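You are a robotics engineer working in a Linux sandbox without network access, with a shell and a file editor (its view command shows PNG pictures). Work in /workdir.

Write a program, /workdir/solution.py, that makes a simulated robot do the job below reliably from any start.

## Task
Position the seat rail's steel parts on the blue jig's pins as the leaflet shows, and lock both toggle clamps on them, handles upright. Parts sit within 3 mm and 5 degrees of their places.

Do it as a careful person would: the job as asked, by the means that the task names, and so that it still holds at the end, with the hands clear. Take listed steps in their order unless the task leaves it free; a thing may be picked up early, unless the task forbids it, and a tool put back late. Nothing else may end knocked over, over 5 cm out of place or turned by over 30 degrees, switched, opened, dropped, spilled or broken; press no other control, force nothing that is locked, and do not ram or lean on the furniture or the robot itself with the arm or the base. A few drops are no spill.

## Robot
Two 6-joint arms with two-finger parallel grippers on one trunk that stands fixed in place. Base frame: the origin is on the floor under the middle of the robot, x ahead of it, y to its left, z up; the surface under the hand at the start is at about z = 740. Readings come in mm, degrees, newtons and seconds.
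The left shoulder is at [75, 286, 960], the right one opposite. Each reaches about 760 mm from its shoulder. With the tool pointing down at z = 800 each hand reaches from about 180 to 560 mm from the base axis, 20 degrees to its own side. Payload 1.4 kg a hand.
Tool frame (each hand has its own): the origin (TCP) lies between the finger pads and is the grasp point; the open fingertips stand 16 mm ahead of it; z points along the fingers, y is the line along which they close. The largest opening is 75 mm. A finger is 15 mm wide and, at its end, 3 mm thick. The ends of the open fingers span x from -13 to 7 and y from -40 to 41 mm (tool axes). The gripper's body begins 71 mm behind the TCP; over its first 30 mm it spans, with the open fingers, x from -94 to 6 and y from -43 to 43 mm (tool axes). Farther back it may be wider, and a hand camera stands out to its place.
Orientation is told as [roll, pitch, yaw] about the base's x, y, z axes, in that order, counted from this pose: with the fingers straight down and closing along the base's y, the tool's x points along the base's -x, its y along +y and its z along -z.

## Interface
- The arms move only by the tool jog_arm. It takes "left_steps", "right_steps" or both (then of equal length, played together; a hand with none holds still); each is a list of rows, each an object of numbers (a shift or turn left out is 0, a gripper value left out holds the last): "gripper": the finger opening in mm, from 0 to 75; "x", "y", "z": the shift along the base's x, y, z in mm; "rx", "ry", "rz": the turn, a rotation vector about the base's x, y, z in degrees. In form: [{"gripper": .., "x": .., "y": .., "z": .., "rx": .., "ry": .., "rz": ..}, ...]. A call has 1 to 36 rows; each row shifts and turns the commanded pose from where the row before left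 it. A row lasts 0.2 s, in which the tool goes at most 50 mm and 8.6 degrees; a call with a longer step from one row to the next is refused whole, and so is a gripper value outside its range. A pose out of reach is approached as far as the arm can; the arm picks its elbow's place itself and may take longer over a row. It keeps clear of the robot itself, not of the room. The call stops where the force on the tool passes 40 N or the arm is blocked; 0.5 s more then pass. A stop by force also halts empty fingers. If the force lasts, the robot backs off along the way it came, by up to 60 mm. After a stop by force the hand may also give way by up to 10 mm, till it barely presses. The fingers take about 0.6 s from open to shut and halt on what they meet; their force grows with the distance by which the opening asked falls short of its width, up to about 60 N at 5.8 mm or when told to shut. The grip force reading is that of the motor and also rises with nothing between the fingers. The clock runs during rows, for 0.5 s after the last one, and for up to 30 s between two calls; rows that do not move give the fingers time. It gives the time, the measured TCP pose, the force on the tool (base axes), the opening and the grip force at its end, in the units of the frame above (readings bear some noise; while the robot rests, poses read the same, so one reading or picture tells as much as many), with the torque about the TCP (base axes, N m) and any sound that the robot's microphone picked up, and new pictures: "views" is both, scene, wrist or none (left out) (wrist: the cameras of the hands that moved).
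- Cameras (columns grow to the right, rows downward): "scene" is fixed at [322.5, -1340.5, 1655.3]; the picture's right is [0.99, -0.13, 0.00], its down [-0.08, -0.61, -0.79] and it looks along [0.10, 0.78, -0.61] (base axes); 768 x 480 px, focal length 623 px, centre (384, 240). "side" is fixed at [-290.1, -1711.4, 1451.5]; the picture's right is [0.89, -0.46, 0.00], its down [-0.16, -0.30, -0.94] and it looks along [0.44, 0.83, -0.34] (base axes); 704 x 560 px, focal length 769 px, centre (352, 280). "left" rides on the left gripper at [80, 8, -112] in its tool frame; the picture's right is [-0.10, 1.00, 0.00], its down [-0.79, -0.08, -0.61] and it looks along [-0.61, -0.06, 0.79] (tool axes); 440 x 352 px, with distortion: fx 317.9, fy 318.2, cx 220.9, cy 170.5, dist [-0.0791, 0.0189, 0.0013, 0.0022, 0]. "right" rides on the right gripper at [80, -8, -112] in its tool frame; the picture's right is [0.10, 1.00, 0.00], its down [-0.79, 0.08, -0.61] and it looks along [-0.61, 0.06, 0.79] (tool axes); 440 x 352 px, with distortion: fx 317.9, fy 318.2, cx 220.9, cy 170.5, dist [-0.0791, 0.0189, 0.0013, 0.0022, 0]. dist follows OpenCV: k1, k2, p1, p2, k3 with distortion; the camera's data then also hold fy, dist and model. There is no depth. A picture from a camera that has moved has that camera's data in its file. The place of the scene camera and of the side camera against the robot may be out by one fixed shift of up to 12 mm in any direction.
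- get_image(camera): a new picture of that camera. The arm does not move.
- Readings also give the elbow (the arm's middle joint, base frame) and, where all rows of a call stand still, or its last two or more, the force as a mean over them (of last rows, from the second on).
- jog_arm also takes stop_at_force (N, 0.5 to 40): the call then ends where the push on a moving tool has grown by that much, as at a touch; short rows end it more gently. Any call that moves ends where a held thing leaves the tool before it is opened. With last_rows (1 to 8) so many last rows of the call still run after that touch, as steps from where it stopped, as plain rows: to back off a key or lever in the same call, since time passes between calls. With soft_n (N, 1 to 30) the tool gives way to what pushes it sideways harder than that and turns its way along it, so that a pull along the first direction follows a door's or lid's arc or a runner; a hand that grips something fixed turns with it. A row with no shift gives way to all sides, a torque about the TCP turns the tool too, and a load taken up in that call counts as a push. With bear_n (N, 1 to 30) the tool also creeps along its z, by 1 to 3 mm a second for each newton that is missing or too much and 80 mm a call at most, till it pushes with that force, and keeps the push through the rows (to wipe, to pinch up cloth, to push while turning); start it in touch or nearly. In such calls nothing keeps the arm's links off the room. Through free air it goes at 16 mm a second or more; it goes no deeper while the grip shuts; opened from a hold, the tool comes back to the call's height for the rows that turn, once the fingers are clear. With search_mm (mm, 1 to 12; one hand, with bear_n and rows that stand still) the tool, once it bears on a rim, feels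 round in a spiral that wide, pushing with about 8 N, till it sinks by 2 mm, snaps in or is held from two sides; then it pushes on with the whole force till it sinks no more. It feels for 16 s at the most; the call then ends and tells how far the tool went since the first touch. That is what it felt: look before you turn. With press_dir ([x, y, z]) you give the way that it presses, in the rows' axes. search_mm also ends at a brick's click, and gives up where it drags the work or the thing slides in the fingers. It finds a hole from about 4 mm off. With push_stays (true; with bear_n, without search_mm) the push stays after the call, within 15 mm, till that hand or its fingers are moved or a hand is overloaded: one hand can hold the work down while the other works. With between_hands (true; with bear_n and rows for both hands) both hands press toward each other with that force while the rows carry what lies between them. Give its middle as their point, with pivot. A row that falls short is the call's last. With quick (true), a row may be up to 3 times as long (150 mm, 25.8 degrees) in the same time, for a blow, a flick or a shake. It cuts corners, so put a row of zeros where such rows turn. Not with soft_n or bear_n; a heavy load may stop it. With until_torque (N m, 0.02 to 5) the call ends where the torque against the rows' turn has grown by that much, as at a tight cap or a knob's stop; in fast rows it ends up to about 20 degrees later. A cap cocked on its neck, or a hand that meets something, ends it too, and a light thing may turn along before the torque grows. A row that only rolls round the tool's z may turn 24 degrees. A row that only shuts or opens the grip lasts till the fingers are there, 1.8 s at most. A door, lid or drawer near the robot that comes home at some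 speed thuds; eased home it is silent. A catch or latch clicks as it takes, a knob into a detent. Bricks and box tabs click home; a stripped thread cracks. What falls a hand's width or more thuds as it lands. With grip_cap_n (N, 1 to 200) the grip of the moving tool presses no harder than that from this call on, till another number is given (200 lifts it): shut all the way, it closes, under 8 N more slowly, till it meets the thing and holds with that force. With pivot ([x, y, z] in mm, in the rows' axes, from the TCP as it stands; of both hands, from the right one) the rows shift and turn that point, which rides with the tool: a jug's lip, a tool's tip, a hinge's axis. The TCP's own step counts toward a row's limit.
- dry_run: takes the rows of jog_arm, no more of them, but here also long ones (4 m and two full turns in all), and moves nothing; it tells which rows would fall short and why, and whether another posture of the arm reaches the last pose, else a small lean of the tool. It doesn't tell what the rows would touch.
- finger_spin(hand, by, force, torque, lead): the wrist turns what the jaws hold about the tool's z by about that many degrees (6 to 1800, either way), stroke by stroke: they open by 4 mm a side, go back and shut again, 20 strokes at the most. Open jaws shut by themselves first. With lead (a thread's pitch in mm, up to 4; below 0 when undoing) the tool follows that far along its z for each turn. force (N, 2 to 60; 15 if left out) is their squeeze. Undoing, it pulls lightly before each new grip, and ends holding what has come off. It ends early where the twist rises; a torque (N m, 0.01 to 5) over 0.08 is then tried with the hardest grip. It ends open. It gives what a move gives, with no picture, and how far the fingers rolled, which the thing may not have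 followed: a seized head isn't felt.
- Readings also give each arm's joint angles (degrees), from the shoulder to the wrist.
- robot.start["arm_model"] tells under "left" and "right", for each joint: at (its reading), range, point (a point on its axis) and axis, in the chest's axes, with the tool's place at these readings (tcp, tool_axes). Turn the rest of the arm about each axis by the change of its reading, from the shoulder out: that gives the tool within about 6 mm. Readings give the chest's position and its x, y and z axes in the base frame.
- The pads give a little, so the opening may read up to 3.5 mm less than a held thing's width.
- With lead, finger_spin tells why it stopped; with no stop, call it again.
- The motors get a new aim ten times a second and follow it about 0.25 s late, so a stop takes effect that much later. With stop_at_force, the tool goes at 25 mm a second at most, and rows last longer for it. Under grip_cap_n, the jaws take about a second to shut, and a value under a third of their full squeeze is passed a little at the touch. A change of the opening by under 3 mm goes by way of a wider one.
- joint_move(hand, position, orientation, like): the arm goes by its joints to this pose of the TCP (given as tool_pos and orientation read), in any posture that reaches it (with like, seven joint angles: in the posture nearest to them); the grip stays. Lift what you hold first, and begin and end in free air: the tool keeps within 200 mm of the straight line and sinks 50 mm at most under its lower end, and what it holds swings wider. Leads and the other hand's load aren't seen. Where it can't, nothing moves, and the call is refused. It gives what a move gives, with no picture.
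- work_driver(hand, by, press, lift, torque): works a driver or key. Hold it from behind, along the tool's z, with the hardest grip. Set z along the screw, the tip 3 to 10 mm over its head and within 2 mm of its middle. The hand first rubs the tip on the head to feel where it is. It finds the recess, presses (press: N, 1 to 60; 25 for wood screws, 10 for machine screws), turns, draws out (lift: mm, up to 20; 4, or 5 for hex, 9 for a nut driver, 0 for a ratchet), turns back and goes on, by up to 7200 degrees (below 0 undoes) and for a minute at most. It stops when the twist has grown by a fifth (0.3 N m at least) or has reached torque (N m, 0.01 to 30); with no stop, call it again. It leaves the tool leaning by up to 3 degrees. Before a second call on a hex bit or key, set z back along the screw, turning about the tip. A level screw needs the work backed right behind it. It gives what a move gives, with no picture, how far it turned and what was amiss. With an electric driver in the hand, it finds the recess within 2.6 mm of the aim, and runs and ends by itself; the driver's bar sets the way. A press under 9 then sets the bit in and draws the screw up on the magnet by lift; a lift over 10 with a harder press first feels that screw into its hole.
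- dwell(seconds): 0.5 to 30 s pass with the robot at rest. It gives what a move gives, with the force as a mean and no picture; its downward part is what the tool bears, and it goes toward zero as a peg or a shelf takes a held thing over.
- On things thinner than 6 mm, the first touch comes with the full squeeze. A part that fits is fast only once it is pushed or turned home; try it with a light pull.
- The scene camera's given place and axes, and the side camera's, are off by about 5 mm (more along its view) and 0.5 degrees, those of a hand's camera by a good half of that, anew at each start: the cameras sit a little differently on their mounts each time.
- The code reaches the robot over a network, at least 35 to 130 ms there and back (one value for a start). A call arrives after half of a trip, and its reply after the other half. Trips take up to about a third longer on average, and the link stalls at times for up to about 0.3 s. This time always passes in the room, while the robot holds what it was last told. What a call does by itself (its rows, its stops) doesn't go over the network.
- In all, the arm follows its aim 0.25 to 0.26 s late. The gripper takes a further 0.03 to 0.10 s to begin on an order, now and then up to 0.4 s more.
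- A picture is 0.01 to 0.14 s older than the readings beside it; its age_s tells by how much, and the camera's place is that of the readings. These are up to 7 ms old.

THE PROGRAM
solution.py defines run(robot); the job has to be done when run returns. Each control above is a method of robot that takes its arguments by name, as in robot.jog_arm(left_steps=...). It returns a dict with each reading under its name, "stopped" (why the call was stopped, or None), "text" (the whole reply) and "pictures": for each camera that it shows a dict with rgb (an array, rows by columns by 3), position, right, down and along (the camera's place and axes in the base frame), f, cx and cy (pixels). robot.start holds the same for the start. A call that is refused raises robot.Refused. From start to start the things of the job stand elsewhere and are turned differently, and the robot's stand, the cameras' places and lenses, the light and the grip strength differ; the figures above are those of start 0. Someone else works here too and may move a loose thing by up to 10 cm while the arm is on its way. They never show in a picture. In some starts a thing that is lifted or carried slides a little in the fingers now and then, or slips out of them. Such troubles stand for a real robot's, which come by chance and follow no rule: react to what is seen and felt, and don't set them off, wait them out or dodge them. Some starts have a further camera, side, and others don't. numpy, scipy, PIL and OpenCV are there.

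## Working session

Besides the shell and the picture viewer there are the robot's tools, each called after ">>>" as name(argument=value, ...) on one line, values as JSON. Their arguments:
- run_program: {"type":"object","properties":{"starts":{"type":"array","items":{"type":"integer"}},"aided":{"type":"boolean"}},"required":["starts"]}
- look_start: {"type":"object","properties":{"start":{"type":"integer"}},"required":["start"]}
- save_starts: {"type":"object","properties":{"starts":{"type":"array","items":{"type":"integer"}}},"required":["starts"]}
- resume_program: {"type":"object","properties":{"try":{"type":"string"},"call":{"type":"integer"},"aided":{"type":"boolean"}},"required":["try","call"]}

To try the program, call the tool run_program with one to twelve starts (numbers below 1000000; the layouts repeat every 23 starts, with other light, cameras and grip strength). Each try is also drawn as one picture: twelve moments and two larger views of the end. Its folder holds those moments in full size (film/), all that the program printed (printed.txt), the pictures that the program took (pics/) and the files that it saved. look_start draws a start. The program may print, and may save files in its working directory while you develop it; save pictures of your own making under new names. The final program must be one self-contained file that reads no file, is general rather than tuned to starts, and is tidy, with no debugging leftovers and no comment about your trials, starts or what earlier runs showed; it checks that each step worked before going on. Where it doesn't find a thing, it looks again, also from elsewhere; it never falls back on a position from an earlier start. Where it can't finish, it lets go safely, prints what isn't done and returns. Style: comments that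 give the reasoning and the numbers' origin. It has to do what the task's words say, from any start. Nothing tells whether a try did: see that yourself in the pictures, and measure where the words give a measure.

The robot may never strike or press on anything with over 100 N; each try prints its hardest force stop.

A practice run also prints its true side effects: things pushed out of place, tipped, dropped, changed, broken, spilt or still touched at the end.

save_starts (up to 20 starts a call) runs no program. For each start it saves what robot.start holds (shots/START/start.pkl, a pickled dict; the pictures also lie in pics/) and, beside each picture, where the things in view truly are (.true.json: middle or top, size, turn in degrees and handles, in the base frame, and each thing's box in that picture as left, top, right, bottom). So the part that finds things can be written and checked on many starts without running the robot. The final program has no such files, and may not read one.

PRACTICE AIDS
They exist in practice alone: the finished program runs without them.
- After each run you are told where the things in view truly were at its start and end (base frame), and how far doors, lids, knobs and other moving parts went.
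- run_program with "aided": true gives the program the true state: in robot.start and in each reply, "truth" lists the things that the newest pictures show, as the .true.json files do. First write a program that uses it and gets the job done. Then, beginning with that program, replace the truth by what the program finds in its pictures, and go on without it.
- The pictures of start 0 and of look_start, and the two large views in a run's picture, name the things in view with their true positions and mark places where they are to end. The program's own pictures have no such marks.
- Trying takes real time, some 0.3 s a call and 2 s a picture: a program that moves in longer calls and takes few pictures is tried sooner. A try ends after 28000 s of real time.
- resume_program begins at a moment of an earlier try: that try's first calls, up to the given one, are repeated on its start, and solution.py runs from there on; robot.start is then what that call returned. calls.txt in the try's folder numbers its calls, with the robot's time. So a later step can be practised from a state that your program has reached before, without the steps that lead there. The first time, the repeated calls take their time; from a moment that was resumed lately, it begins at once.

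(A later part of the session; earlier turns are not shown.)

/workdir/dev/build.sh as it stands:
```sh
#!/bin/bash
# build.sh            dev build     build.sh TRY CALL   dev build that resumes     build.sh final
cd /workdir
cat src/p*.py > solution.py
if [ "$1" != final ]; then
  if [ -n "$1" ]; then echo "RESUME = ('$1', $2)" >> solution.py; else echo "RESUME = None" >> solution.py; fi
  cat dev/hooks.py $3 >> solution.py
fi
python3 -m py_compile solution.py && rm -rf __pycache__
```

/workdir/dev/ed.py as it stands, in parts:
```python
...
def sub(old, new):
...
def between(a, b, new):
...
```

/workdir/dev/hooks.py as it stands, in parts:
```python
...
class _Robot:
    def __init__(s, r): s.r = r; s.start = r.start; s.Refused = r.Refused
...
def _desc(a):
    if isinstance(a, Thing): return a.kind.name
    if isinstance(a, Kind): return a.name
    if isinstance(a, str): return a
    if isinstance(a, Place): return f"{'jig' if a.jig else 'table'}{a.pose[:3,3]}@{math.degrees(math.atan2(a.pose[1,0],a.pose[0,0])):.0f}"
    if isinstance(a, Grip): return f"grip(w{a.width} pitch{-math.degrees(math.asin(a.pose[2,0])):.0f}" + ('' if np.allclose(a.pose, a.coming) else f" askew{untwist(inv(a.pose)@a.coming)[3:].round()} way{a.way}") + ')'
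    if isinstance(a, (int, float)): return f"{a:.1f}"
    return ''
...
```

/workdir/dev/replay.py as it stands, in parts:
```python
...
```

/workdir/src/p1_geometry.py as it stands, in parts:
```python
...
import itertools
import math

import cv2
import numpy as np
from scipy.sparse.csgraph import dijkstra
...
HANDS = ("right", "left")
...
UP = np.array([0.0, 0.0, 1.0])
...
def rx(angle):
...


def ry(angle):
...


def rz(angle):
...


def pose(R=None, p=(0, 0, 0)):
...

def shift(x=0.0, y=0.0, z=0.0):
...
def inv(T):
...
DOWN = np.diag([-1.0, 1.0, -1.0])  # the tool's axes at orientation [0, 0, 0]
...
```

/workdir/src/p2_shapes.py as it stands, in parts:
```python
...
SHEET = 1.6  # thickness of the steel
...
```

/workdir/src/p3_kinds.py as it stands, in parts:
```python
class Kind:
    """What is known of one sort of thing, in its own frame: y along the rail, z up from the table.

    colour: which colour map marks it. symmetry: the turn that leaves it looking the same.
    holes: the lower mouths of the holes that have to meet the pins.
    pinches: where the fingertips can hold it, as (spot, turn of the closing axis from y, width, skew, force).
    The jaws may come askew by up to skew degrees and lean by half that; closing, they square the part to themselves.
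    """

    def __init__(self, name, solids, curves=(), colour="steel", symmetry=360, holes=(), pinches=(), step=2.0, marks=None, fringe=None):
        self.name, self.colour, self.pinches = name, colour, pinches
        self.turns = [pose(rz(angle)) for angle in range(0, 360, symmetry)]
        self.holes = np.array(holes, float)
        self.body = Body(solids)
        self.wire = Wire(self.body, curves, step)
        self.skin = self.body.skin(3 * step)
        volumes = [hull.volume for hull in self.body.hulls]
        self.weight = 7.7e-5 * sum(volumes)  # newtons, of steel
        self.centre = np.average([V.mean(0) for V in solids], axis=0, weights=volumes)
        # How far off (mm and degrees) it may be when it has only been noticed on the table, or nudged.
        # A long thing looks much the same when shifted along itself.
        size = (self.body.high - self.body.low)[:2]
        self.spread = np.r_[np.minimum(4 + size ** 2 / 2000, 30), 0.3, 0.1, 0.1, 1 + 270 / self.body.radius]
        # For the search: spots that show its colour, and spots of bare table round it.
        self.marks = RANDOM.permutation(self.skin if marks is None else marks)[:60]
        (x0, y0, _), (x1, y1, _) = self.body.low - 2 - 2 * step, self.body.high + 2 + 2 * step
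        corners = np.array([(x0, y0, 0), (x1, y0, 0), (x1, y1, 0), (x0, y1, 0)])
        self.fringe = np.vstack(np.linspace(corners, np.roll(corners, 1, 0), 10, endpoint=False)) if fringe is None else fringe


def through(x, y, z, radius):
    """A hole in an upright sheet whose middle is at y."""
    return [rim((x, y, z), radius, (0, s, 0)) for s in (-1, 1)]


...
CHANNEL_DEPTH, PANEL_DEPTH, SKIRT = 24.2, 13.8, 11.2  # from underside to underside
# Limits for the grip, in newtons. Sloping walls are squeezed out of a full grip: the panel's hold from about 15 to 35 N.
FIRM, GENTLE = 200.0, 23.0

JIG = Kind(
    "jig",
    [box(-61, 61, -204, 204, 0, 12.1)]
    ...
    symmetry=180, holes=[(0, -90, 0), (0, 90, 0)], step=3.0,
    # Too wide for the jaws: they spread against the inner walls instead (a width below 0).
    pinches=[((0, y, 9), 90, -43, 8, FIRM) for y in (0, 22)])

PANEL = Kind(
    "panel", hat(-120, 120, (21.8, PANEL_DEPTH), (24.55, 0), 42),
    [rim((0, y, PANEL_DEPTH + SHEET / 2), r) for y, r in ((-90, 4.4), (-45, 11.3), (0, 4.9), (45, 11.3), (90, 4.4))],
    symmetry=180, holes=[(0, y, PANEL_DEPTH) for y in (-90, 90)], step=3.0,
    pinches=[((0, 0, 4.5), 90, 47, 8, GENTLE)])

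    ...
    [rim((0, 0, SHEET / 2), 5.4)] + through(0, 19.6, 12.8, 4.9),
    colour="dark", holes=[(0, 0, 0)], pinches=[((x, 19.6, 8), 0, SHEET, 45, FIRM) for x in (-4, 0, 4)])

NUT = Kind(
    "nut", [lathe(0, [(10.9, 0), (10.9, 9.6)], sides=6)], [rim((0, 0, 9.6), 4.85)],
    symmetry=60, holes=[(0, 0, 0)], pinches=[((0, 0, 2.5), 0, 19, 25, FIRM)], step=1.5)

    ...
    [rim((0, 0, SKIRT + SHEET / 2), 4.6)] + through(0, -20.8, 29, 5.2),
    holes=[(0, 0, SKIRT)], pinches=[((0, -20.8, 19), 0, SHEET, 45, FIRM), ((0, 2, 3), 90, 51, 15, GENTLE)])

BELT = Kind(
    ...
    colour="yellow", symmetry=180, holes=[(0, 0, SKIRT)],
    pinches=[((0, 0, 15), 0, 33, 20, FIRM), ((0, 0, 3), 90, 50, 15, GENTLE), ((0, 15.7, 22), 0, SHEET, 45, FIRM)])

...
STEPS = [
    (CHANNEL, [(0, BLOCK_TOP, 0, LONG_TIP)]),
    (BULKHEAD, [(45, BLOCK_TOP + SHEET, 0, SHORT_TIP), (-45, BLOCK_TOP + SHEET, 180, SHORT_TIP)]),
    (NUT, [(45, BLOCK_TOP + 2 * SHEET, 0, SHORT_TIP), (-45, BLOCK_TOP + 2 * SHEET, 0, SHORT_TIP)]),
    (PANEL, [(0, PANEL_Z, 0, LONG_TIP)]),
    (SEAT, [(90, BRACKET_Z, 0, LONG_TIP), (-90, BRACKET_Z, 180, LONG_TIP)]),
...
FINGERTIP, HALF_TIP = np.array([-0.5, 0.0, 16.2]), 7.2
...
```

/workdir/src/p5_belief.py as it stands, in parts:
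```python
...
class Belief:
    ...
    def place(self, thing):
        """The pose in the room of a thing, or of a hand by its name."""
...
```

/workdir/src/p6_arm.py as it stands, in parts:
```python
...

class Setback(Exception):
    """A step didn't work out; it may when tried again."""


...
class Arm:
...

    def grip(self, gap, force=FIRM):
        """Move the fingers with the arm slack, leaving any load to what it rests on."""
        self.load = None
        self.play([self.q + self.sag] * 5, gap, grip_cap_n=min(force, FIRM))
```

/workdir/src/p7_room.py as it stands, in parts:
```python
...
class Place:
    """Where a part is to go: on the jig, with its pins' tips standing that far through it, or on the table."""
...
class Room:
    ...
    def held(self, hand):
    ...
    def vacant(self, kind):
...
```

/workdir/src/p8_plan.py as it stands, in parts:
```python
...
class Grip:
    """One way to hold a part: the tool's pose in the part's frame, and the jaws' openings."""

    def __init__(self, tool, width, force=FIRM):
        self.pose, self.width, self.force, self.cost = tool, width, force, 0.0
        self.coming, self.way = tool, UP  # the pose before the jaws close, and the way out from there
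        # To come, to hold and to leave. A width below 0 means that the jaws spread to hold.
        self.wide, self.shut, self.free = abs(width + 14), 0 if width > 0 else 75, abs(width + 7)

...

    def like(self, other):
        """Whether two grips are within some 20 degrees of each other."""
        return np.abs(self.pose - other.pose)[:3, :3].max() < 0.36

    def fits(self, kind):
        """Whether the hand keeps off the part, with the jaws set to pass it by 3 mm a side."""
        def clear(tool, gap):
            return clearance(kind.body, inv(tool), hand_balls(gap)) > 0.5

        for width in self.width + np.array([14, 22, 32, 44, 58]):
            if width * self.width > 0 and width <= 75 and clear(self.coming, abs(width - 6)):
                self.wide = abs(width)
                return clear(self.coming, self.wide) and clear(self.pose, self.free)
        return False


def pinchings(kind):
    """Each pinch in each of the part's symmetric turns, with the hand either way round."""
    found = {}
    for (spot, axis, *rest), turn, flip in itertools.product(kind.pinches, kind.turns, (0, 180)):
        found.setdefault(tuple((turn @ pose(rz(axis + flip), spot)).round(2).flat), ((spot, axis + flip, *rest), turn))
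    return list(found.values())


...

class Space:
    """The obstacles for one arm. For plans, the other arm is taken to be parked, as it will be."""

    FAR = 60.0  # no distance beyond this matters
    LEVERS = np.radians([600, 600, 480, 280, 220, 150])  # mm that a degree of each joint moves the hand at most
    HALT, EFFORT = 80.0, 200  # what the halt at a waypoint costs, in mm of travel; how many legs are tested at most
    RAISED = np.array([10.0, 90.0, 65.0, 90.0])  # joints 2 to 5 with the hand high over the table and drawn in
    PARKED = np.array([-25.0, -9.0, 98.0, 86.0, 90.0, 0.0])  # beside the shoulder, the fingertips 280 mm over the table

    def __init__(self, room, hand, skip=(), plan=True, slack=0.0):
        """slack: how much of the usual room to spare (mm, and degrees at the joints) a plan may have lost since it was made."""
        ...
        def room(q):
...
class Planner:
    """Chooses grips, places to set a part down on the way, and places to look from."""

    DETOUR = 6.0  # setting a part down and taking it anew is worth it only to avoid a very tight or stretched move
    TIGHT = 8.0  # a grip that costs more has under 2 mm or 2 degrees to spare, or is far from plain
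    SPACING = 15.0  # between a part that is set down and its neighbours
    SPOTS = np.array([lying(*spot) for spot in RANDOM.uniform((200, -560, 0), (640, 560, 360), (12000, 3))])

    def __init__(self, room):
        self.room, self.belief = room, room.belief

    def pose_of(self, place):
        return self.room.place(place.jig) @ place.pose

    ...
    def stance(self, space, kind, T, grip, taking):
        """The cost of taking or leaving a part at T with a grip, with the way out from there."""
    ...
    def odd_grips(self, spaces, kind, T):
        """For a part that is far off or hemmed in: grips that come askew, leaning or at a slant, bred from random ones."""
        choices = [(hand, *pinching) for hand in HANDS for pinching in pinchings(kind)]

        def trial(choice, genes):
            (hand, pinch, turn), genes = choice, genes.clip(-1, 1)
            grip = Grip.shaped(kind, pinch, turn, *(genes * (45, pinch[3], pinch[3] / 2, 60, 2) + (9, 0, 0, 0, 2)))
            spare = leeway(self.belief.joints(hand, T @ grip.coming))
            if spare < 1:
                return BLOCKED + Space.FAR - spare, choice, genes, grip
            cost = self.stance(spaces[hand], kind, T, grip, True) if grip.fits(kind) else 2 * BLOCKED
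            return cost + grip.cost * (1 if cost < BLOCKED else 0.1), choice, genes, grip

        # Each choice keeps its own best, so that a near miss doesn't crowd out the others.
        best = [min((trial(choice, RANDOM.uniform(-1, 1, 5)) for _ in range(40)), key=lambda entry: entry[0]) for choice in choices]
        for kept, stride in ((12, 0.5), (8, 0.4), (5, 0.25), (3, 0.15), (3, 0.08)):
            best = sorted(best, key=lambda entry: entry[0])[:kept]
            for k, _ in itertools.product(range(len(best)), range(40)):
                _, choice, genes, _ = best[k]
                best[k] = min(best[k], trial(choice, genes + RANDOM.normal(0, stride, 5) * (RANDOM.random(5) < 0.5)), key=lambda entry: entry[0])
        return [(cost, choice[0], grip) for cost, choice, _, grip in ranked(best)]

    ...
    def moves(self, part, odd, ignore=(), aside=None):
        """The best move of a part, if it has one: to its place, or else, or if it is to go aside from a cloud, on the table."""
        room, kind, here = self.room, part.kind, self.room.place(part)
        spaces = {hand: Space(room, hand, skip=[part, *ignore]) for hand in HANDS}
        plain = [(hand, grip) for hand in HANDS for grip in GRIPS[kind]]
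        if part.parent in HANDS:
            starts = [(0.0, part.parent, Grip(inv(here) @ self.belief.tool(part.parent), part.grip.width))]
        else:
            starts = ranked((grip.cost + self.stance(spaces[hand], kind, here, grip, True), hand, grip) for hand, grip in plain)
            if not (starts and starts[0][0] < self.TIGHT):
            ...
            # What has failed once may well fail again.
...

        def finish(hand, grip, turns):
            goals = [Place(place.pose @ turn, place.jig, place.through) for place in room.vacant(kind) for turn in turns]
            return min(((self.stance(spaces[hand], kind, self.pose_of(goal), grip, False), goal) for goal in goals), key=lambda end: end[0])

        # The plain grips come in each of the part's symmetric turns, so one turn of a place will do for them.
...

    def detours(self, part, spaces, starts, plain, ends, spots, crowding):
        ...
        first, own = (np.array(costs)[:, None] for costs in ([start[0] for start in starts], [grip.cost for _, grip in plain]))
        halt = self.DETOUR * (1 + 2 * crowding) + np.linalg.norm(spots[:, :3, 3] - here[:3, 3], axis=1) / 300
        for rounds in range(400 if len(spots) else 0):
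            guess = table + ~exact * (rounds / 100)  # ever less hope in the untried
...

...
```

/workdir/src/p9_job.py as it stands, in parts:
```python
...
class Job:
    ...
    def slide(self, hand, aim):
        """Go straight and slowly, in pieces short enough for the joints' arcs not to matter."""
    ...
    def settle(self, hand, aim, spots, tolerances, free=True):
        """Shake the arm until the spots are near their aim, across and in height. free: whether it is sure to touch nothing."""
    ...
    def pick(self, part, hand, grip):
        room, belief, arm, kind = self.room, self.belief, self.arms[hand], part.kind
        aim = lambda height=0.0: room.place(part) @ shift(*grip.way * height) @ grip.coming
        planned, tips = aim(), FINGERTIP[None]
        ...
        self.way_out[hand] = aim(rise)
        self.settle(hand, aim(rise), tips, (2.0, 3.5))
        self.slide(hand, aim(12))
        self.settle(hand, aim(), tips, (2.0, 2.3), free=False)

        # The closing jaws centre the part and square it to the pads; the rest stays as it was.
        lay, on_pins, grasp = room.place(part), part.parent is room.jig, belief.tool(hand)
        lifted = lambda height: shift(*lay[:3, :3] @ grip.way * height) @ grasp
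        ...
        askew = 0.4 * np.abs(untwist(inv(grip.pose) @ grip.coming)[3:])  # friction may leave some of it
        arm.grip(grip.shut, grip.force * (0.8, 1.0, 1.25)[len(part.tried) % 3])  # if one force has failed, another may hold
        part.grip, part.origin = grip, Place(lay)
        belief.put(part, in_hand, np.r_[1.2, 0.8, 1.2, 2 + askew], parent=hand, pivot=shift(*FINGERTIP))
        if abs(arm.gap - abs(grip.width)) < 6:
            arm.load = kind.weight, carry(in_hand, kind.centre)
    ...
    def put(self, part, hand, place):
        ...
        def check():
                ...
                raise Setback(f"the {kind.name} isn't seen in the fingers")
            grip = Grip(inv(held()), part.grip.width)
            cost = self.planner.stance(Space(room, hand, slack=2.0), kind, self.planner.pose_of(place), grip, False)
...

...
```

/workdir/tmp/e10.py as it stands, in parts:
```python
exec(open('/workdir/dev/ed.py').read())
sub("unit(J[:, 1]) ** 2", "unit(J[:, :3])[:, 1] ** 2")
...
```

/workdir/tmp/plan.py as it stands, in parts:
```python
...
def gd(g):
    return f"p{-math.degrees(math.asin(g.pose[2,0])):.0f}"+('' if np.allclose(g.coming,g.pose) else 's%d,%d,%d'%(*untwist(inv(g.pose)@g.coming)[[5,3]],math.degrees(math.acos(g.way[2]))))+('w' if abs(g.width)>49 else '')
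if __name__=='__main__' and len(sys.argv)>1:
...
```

```bash
cd /workdir; rm -rf tmp/src_bak4; cp -r src tmp/src_bak4; cat > tmp/e11.py <<'E'
exec(open('/workdir/dev/ed.py').read())
sub("import math\n\nimport cv2", "import math\nfrom typing import NamedTuple\n\nimport cv2")
sub('''    holes: the lower mouths of the holes that have to meet the pins.
    pinches: where the fingertips can hold it, as (spot, turn of the closing axis from y, width, skew, force).
    The jaws may come askew by up to skew degrees and lean by half that; closing, they square the part to themselves.
    """
''', '''    holes: the lower mouths of the holes that have to meet the pins.
    """
''')
sub('''def through(x, y, z, radius):''', '''class Pinch(NamedTuple):
    """Where the fingertips can hold a part."""

    spot: tuple  # between the fingertips, at the height of their lower corners
    axis: float  # the turn of the closing axis from y
    width: float  # below 0, the jaws spread to hold
    skew: float  # the jaws may come this much askew and lean by half that; closing, they square the part to themselves
    cost: float = 0.0  # how much worse it is than the part's best pinch
    pitches: tuple = tuple(range(-30, 51, 10))  # of the hand, about the closing axis
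    in_holes: bool = False
    sloping: bool = False  # on faces that wedge the part out of the jaws, so that only friction holds it


def through(x, y, z, radius):''')
between("# Limits for the grip, in newtons.", "\nJIG = Kind(", "")
between("    # Too wide for the jaws: they spread", "\nPANEL = Kind(", '''    # Too wide for the jaws: they spread against the inner walls instead.
    pinches=[Pinch((0, y, 9), 90, -43, 8) for y in (0, 22)])
''')
sub("    pinches=[((0, 0, 4.5), 90, 47, 8, GENTLE)])", '''    # Its only upright faces within the jaws' span are the rims of its two big holes. The tapering
    # fingers fit in there with both corners of their tips just under the sheet, best at 12 degrees.
    pinches=[Pinch((0, 0, 12 - 0.19 * pitch), 0, 71, 0, abs(pitch - 12) / 10, (pitch,), in_holes=True) for pitch in (2, 7, 12, 17)]
    + [Pinch((0, 0, 4.5), 90, 47, 8, 4, sloping=True)])''')
sub('''    colour="dark", holes=[(0, 0, 0)], pinches=[((x, 19.6, 8), 0, SHEET, 45, FIRM) for x in (-4, 0, 4)])''',
    '''    colour="dark", holes=[(0, 0, 0)],
    pinches=[Pinch((x, 19.6, 8), 0, SHEET, 45) for x in (-4, 0, 4)] + [Pinch((0, 18, 3.5), 90, 48.6, 5, 2)])''')
sub("pinches=[((0, 0, 2.5), 0, 19, 25, FIRM)]", "pinches=[Pinch((0, 0, 2.5), 0, 19, 25)]")
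sub('''    holes=[(0, 0, SKIRT)], pinches=[((0, -20.8, 19), 0, SHEET, 45, FIRM), ((0, 2, 3), 90, 51, 15, GENTLE)])''',
    '''    holes=[(0, 0, SKIRT)],
    pinches=[Pinch((0, -20.8, 19), 0, SHEET, 45), Pinch((0, -20.8, 17), 90, 33.4, 5, 2), Pinch((0, 2, 3), 90, 51, 15, 4, sloping=True)])''')
sub('''    pinches=[((0, 0, 15), 0, 33, 20, FIRM), ((0, 0, 3), 90, 50, 15, GENTLE), ((0, 15.7, 22), 0, SHEET, 45, FIRM)])''',
    '''    pinches=[Pinch((0, 0, 15), 0, 33, 20), Pinch((0, 15.7, 22), 0, SHEET, 45, 1), Pinch((0, 15.7, 16), 90, 25, 5, 2),
             Pinch((0, 0, 3), 90, 50, 15, 4, sloping=True)])''')
sub('''    def grip(self, gap, force=FIRM):''', '''    def grip(self, gap, force=FIRM):''')
sub("grip_cap_n=min(force, FIRM)", "grip_cap_n=force")
sub('''class Setback(Exception):''', '''FIRM = 200  # as a limit for the grip, in newtons: none


class Setback(Exception):''')
between('''    def __init__(self, tool, width, force=FIRM):''', "    def like(self, other):", '''    def __init__(self, tool, pinch):
        self.pose, self.pinch, self.cost = tool, pinch, 0.0
        self.coming, self.way = tool, UP  # the pose before the jaws close, and the way out from there
        # To come, to hold and to leave.
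        self.wide, self.shut, self.free = min(abs(pinch.width + 14), 75), 0 if pinch.width > 0 else 75, min(abs(pinch.width + 7), 75)

    @classmethod
    def shaped(cls, kind, pinch, at, pitch, skew=0.0, lean=0.0, slant=0.0, higher=0.0):
        """A pinch in the frame at, pitched about the closing axis and coming at a slant between the pads."""
        askew = pose(rz(skew) @ rx(lean))
        tool = pose(ry(-pitch) @ DOWN, (0, 0, higher + HALF_TIP * abs(math.sin(math.radians(pitch))))) @ shift(*-FINGERTIP)
        grip = cls(at @ tool, pinch)
        grip.coming, grip.way = at @ askew @ tool, (at @ askew)[:3, :3] @ ry(slant) @ UP
        # Pitched fingers that close across a long part hold it at a corner only, about which its weight can swing it.
        grip.cost = (pinch.cost + (pitch / (12 if kind.body.radius > 100 and pinch.axis else 30)) ** 2 + (kind.weight * pinch.spot[1] / 70) ** 2
                     + abs(skew) / 6 + abs(lean) / 3 + abs(slant) / 20 + higher)
        return grip

''')
sub('''        for width in self.width + np.array([14, 22, 32, 44, 58]):
            if width * self.width > 0 and''', '''        for width in self.pinch.width + np.array([14, 22, 32, 44, 58]):
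            if width * self.pinch.width > 0 and''')
between('''    """Each pinch in each of the part's symmetric turns''', "\n\nclass Space:", '''    """Each pinch with its frame in each of the part's symmetric turns, with the hand either way round."""
    found = {}
    for pinch, turn, flip in itertools.product(kind.pinches, kind.turns, (0, 180)):
        at = turn @ pose(rz(pinch.axis + flip), pinch.spot)
        found.setdefault(tuple(at.round(2).flat), (pinch, at))
    return list(found.values())


GRIPS = {kind: [grip for pinch, at in pinchings(kind) for pitch in pinch.pitches
                if (grip := Grip.shaped(kind, pinch, at, pitch)).fits(kind) or pinch.in_holes] for kind, _ in STEPS}
''')
sub('''        choices = [(hand, *pinching) for hand in HANDS for pinching in pinchings(kind)]''',
    '''        choices = [(hand, pinch, at) for hand in HANDS for pinch, at in pinchings(kind) if not pinch.in_holes]''')
sub('''            (hand, pinch, turn), genes = choice, genes.clip(-1, 1)
            grip = Grip.shaped(kind, pinch, turn, *(genes * (45, pinch[3], pinch[3] / 2, 60, 2) + (9, 0, 0, 0, 2)))''',
    '''            (hand, pinch, at), genes = choice, genes.clip(-1, 1)
            grip = Grip.shaped(kind, pinch, at, *(genes * (45, pinch.skew, pinch.skew / 2, 60, 2) + (9, 0, 0, 0, 2)))''')
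sub("Grip(inv(here) @ self.belief.tool(part.parent), part.grip.width)", "Grip(inv(here) @ self.belief.tool(part.parent), part.grip.pinch)")
sub("Grip(inv(held()), part.grip.width)", "Grip(inv(held()), part.grip.pinch)")
sub('''    SPACING = 15.0''', '''    RISK = 20.0  # of taking a part up to the jig, or 500 mm over the table, by its sloping faces
    SPACING = 15.0''')
sub('''            return min(((self.stance(spaces[hand], kind, self.pose_of(goal), grip, False), goal) for goal in goals), key=lambda end: end[0])
''', '''            return min(((self.stance(spaces[hand], kind, self.pose_of(goal), grip, False) + self.RISK * grip.pinch.sloping, goal)
                        for goal in goals), key=lambda end: end[0])
''')
sub('''        halt = self.DETOUR * (1 + 2 * crowding) + np.linalg.norm(spots[:, :3, 3] - here[:3, 3], axis=1) / 300
''', '''        distance = np.linalg.norm(spots[:, :3, 3] - here[:3, 3], axis=1)
        halt = self.DETOUR * (1 + 2 * crowding) + distance / 300
        first = first + np.outer([grip.pinch.sloping for _, _, grip in starts], self.RISK * distance / 500)
''')
sub('''        self.settle(hand, aim(rise), tips, (2.0, 3.5))
        self.slide(hand, aim(12))
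        self.settle(hand, aim(), tips, (2.0, 2.3), free=False)
''', '''        self.settle(hand, aim(rise), tips, (2.0, 3.5))
        self.slide(hand, aim(12))
        if pinch.in_holes:  # which leave the fingers 2 mm all round, and take only their tips
            self.settle(hand, aim(10), tips, (1.2, 3.0))
        self.settle(hand, aim(), tips, (1.3, 0.9) if pinch.in_holes else (2.0, 2.3), free=False)
''')
sub("        room, belief, arm, kind = self.room, self.belief, self.arms[hand], part.kind\n        aim = lambda height=0.0", "        room, belief, arm, kind, pinch = self.room, self.belief, self.arms[hand], part.kind, grip.pinch\n        aim = lambda height=0.0")
sub('''        arm.grip(grip.shut, grip.force * (0.8, 1.0, 1.25)[len(part.tried) % 3])  # if one force has failed, another may hold
''', '''        # Slick pads squeeze sloping faces out of a firm grip, rough ones need it: if one force has failed, another may hold.
        arm.grip(grip.shut, (30, 22, FIRM, 17)[len(part.tried) % 4] if pinch.sloping else FIRM)
''')
sub("if abs(arm.gap - abs(grip.width)) < 6:", "if abs(arm.gap - abs(pinch.width)) < 6:")
E
python3 tmp/e11.py; sed -i 's/w{a.width}/w{a.pinch.width}/' dev/hooks.py; sed -i "s/('w' if abs(g.width)>49 else '')/('W' if g.pinch.sloping else 'e' if g.pinch.cost==2 else '')/" tmp/plan.py; cat dev/env.py; grep -n "\.width" src/*.py; OMP_NUM_THREADS=1 timeout 560 python3 tmp/plan.py 0 1 2 3 4 5 6 7 8 9 10 11 > tmp/pl_a.txt & OMP_NUM_THREADS=1 timeout 560 python3 tmp/plan.py 12 13 14 15 16 17 18 19 21 22 > tmp/pl_b.txt; wait; cat tmp/pl_a.txt tmp/pl_b.txt
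```

```text
import sys,pickle,glob,time,os,json; sys.path.insert(0,'/workdir/dev')
for f in sorted(glob.glob('/workdir/src/p*.py')): exec(compile(open(f).read(),f,'exec'))
from mont import mont
np.set_printoptions(precision=2,suppress=True,linewidth=170)
def draw(view,items,k=2,gamma=0.7,crop=None,mask=False):
    im=(255*(view.rgb/255.)**gamma).astype(np.uint8)
    if mask: im[view.mask>0]//=2
    im=cv2.resize(im,None,fx=k,fy=k,interpolation=cv2.INTER_CUBIC); allp=[]
    for kind,T,*rest in items:
        tr=Trace(view,kind,T,rest[0] if rest else ())
        if not len(tr.points): continue
        uv=(tr.at(T)[0]+.5)*k-.5; allp.append(uv)
        for u in uv: cv2.circle(im,tuple(np.rint(u*16).astype(int)),10,rest[1] if len(rest)>1 else (255,0,0),-1,cv2.LINE_AA,4)
    if crop and allp:
        c=(allp[0].min(0)+allp[0].max(0))/2; x=int(np.clip(c[0]-crop/2,0,im.shape[1]-crop)); y=int(np.clip(c[1]-crop/2,0,im.shape[0]-crop)); im=im[y:y+crop,x:x+crop]
    return im
KIND={'deep rail channel':CHANNEL,'shallow closing panel':PANEL,'dark bulkhead':BULKHEAD,'weld nut':NUT,'seat bracket':SEAT,'belt bracket':BELT}
LAY=pickle.load(open('/workdir/tmp/layouts.pkl','rb')); LAY[20]['jig']=(588,22,45)
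K2={'channel':CHANNEL,'panel':PANEL,'bulkhead':BULKHEAD,'nut':NUT,'seat':SEAT,'belt':BELT}
def truths(s):
    out=[]
    for n,x,y,yaw in LAY[s%23]['parts']:
        if n in K2: k=K2[n]; out.append((k,lying(x,y,yaw-90)@shift(0,-k.body.middle[1],0)))
    return out
def calviews(s):
    for e in pickle.load(open(f'/workdir/tmp/cal{s}.pkl','rb')):
        v=View(e['hand'],e['pic']); v.mask=e['mask']; v.cam=e['cam']; v.e=e; v.s=s; yield v
src/p8_plan.py:18:        self.wide, self.shut, self.free = min(abs(pinch.width + 14), 75), 0 if pinch.width > 0 else 75, min(abs(pinch.width + 7), 75)
src/p8_plan.py:41:        for width in self.pinch.width + np.array([14, 22, 32, 44, 58]):
src/p8_plan.py:42:            if width * self.pinch.width > 0 and width <= 75 and clear(self.coming, abs(width - 6)):
src/p9_job.py:176:        if abs(arm.gap - abs(pinch.width)) < 6:
0 49s seL8p-0>(11s) chL18p10> chR8p20 buR3p20 buR3p20 nuR9p10 nuR10p30 paR8p12> paR1p12 seR2p30 seR18p-0s0,-19,19>(14s) seR2p20 beR5p10e R R
1 31s chR2p-0 buR3p20 buL12p-20> buR3p20 nuR9p10 nuR9p10 paR1p12 seR3p30 seL9p20> seR2p20 beR4p10e R R
2 31s chR1p-0 buR9p-10 buR12p-20> buR3p20 nuR11p10 nuR11p10 paR1p12 seR5p-0e seR6p50 beR2p-0 R R
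3 41s chR1p-0 buR3p20 buR3p20 nuR10p10 nuR20p10> nuR9p10 paR8p12> paR1p12 seR4p40 seL12p30> seR2p30 beR4p10e R R
4 43s chL11p-0> chR4p-10 buR3p20 buL10p-0> buR3p20 nuR9p10 nuR13p10 paR1p12 seR2p-0 seL16p50e> seR2p30 beR2p10 R R
5 50s chL1p-0 buL3p20 buL10p-0> buL3p20 nuL20p-10> nuL9p10 nuR23p-20> nuL10p10 paR9p2> paL1p12 seL1p10 seR3p40 beL4p-0e L L
6 35s chL9p-0> chR2p-0 buR3p20 buR10p-10> buR3p20 nuR10p30 nuL20p-0> nuR10p30 paR8p12> paR1p12 seR3p30 seL4p50 beR3p20 R R
7 37s chR8p20 buR3p20 buL10p-0> buR3p20 nuR22p-10> nuR10p10 nuR25p50> nuR9p10 paR8p12> paR1p12 seR2p20 seR3p40 beR2p10 R R
8 29s chL6p10 buL3p20 buR20p40e> buL3p20 nuL9p10 nuL21p20> nuL10p30 paR9p12> paL1p12 seR2p20 seL7p10e beR12p10e> beR3p30 L R
9 36s chR1p-0 buR3p20 buR3p20 nuR13p30 nuL24p-18s-5,1,2>(12s) nuR9p10 paR10p2> paR1p12 seR2p30 seL11p30> seR2p20 beR9p-0> beR2p10 R R
10 38s chR4p10 buR4p10 buR14p-0e> buR3p20 nuR22p-30> nuR9p10 nuR23p-36s1,-1,0>(14s) nuR10p10 paR1p12 seR2p-10 seL6p50 beR2p-0 R R
11 29s chR4p-0 buR3p20 buL12p40> buR3p20 nuR9p10 nuL27p-21s15,-5,4>(12s) nuR9p10 paR1p12 seR2p30 seL9p20> seR2p20 beR2p20 R R
12 47s chL10p-0> chR3p-0 buL5p40 buL14p40> buR4p20 nuR9p10 nuL20p-0> nuR10p30 paR9p12> paR2p17 seL3p40 seR12p-30> seR2p10 beR10p25s3,15,12(18s) L R
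13 50s chR4p10 buR3p20 buL10p20> buR3p20 nuR21p-0> nuR10p10 nuR18p11s-9,7,10(14s) paR8p12> paR1p12 seR3p20 seL9p-0> seR1p10 beR4p-0e R R
14 34s chR1p-0 buR4p30 buR5p-0 nuR10p10 nuR23p-30> nuR10p10 paR1p12 seR2p30 seL16p30e> seR2p30 beR4p-0e R R
15 50s chR1p-0 buR3p20 buL10p20> buR3p20 nuR21p-10> nuR9p10 nuR23p50> nuR9p10 paR8p12> paR1p12 seR2p30 seR4p50 beR2p10 R R
16 32s chL12p-0> chR5p-10 buR3p30 buR6p10 nuR10p30 nuL21p-10> nuR10p30 paR2p17 seR3p40 seL16p54s0,0,0> seR3p30 beR2p20 L R
17 39s chL11p-0> chR2p-0 buR3p20 buL4p30 nuR9p10 nuR11p30 paR14p-0W> paR1p12 seR1p10 seL9p20> seR1p10 beR5p-0e R R
18 32s chR3p-0 buR4p30 buL13p40> buR3p20 nuR11p30 nuL20p-0> nuR10p10 paR9p12> paR2p17 seR4p30 seL10p40> seR2p20 beR3p20 L R
19 40s chR8p20 buL4p40 buR10p-10> buR3p20 nuR10p30 nuR11p10 paR1p12 seL8p-0> seR1p10 seR12p30e> seR2p20 beR2p10 R R
21 28s chL13p-0> chR5p-10 buR3p20 buR5p-0 nuL22p10> nuR10p10 nuR22p30> nuR10p30 paR1p12 seR2p20 seR2p30 beR7p10e L R
22 105s chL14p-13s0,0,4> chL4p10 buR14p-21s-9,3,0>(41s) buR3p20 buR23p-33s-6,19,13>(20s) buR4p10 nuR11p10 nuL31p-36s4,-12,7>(16s) nuR12p30 paR17p-10W> paR2p7 seR1p10 seL2p30 beL2p10 L R
```

```bash
cd /workdir; cat > tmp/e12.py <<'E'
exec(open('/workdir/dev/ed.py').read())
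between("        def finish(hand, grip, turns):", "        if not any(option[0] <", '''        goals, known = [Place(place.pose @ turn, place.jig, place.through) for place in room.vacant(kind) for turn in kind.turns], {}

        def finish(hand, grip):
            """The cost of leaving the part at the best of its places. Symmetric grips come to the same poses there."""
            keys = [(hand, *(goal.pose @ grip.pose).round(1).flat) for goal in goals]
            for key, goal in zip(keys, goals):
                if key not in known:
                    known[key] = self.stance(spaces[hand], kind, self.pose_of(goal), grip, False) + self.RISK * grip.pinch.sloping
            return min(zip(map(known.get, keys), goals), key=lambda end: end[0])

        options, to_go = [], np.array([finish(hand, grip)[0] for hand, grip in plain])
        for cost, hand, grip in starts if aside is None else []:
            more, goal = finish(hand, grip)
            options.append((cost + more, hand, grip, goal))
''')
E
python3 tmp/e12.py;  OMP_NUM_THREADS=1 timeout 560 python3 tmp/plan.py 0 1 2 3 4 5 6 7 8 9 10 11 > tmp/pl_a.txt & OMP_NUM_THREADS=1 timeout 560 python3 tmp/plan.py 12 13 14 15 16 17 18 19 21 22 > tmp/pl_b.txt; wait; cat tmp/pl_a.txt tmp/pl_b.txt
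```

```text
0 44s seL9p10> chL13p10> chR3p-10 buR3p20 buR3p20 nuR9p10 nuR10p10 paR1p12 seR1p10 seR18p-0s0,-19,19>(13s) seR2p20 beR2p10 R R
1 28s chR2p-0 buR3p20 buL12p-20> buR3p20 nuR9p10 nuR9p10 paR1p12 seR3p30 seL9p20> seR2p20 beR2p20 R R
2 25s chR1p-0 buR9p-10 buR12p-20> buR3p20 nuR9p10 nuR11p10 paR1p12 seR5p-0e seR6p50 beR2p-0 R R
3 25s chR1p-0 buR3p20 buR3p20 nuR9p10 nuR9p10 paR1p12 seR4p40 seL12p30> seR2p30 beR2p20 R R
4 33s chL11p-0> chR4p-10 buR3p20 buL10p-0> buR3p20 nuR9p10 nuR10p10 paR1p12 seR2p-0 seL16p50e> seR2p30 beR2p10 R R
5 32s chL1p-0 buL3p20 buL10p-0> buL3p20 nuL11p30 nuR23p-20> nuL10p10 paR9p2> paL1p12 seL1p10 seR3p40 beL3p-10 L L
6 21s chR8p20 buR3p20 buR10p-10> buR3p20 nuR9p10 nuR10p30 paR1p12 seR3p30 seL4p50 beR3p20 R R
7 25s chR8p20 buR3p20 buL10p-0> buR3p20 nuR10p30 nuR26p50> nuR10p30 paR1p12 seR2p20 seR3p40 beR2p10 R R
8 28s chL4p-10 buL3p20 buR20p40e> buL3p20 nuL9p10 nuL10p30 paR9p12> paL1p12 seR2p20 seL7p10e beR12p30 L R
9 39s chR1p-0 buR3p20 buR3p20 nuR11p30 nuL23p-18s-5,1,2>(15s) nuR9p10 paR2p2 seR2p30 seL11p30> seR2p20 beR2p10 R R
10 45s chR4p10 buR4p10 buR14p-0e> buR3p20 nuR23p-30> nuR9p10 nuR23p-36s1,-1,0>(18s) nuR10p10 paR1p12 seR2p-10 seL6p50 beR2p-0 R R
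11 38s chR3p-0 buR3p20 buL12p40> buR3p20 nuR9p10 nuL27p-21s15,-5,4>(13s) nuR10p10 paR1p12 seR2p30 seL9p20> seR2p20 beR2p20 R R
12 41s chL10p-0> chR3p-0 buL5p40 buL14p40> buR4p20 nuR9p10 nuR10p30 paR2p17 seL3p40 seR12p-30> seR2p10 beR10p25s3,15,12(17s) L R
13 37s chR4p10 buR3p20 buL10p20> buR3p20 nuR9p10 nuR18p11s-9,7,10(12s) paR1p12 seR3p20 seL9p-0> seR1p10 beR3p10 R R
14 28s chR1p-0 buR4p30 buR5p-0 nuR9p10 nuR23p-30> nuR10p10 paR1p12 seR2p30 seL16p30e> seR2p30 beR2p10 R R
15 35s chR1p-0 buR3p20 buL10p20> buR3p20 nuR21p-10> nuR9p10 nuR23p50> nuR9p10 paR1p12 seR2p30 seR4p50 beR2p10 R R
16 27s chL12p-0> chR5p-10 buR3p30 buR6p10 nuR9p10 nuR10p30 paR2p17 seR3p40 seL16p54s0,0,0> seR3p30 beR2p20 L R
17 33s chL11p-0> chR2p-10 buR3p20 buL4p30 nuR9p10 nuR9p10 paR14p-0W> paR1p12 seR1p10 seL9p20> seR1p10 beR2p20 R R
18 23s chR3p-0 buR4p30 buL13p40> buR3p20 nuR10p30 nuR10p30 paR2p17 seR4p30 seL10p40> seR2p20 beR3p20 L R
19 39s chR8p20 buL4p40 buR10p-10> buR3p20 nuR9p10 nuR10p10 paR1p12 seL8p-0> seR1p10 seR12p30e> seR2p20 beR2p10 R R
21 25s chL12p-0> chR4p-10 buR3p20 buR5p-0 nuR10p30 nuL11p30 paR1p12 seR2p20 seR2p30 beR7p10e L R
22 130s chL17p-13s0,0,4>(15s) chL5p10 buR14p-21s-9,3,0>(50s) buR3p20 buR23p-33s-6,19,13>(26s) buR4p10 nuR11p10 nuL29p-36s4,-12,7>(14s) nuR10p30 paR17p-10W> paR2p7 seR1p10 seL2p30 beR2p-0 L R
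```

```bash
cd /workdir; sed -i 's/for pitch in (2, 7, 12, 17)/for pitch in (0, 6, 12, 17)/' src/p3_kinds.py; dev/build.sh
```

```text
(no output)
```

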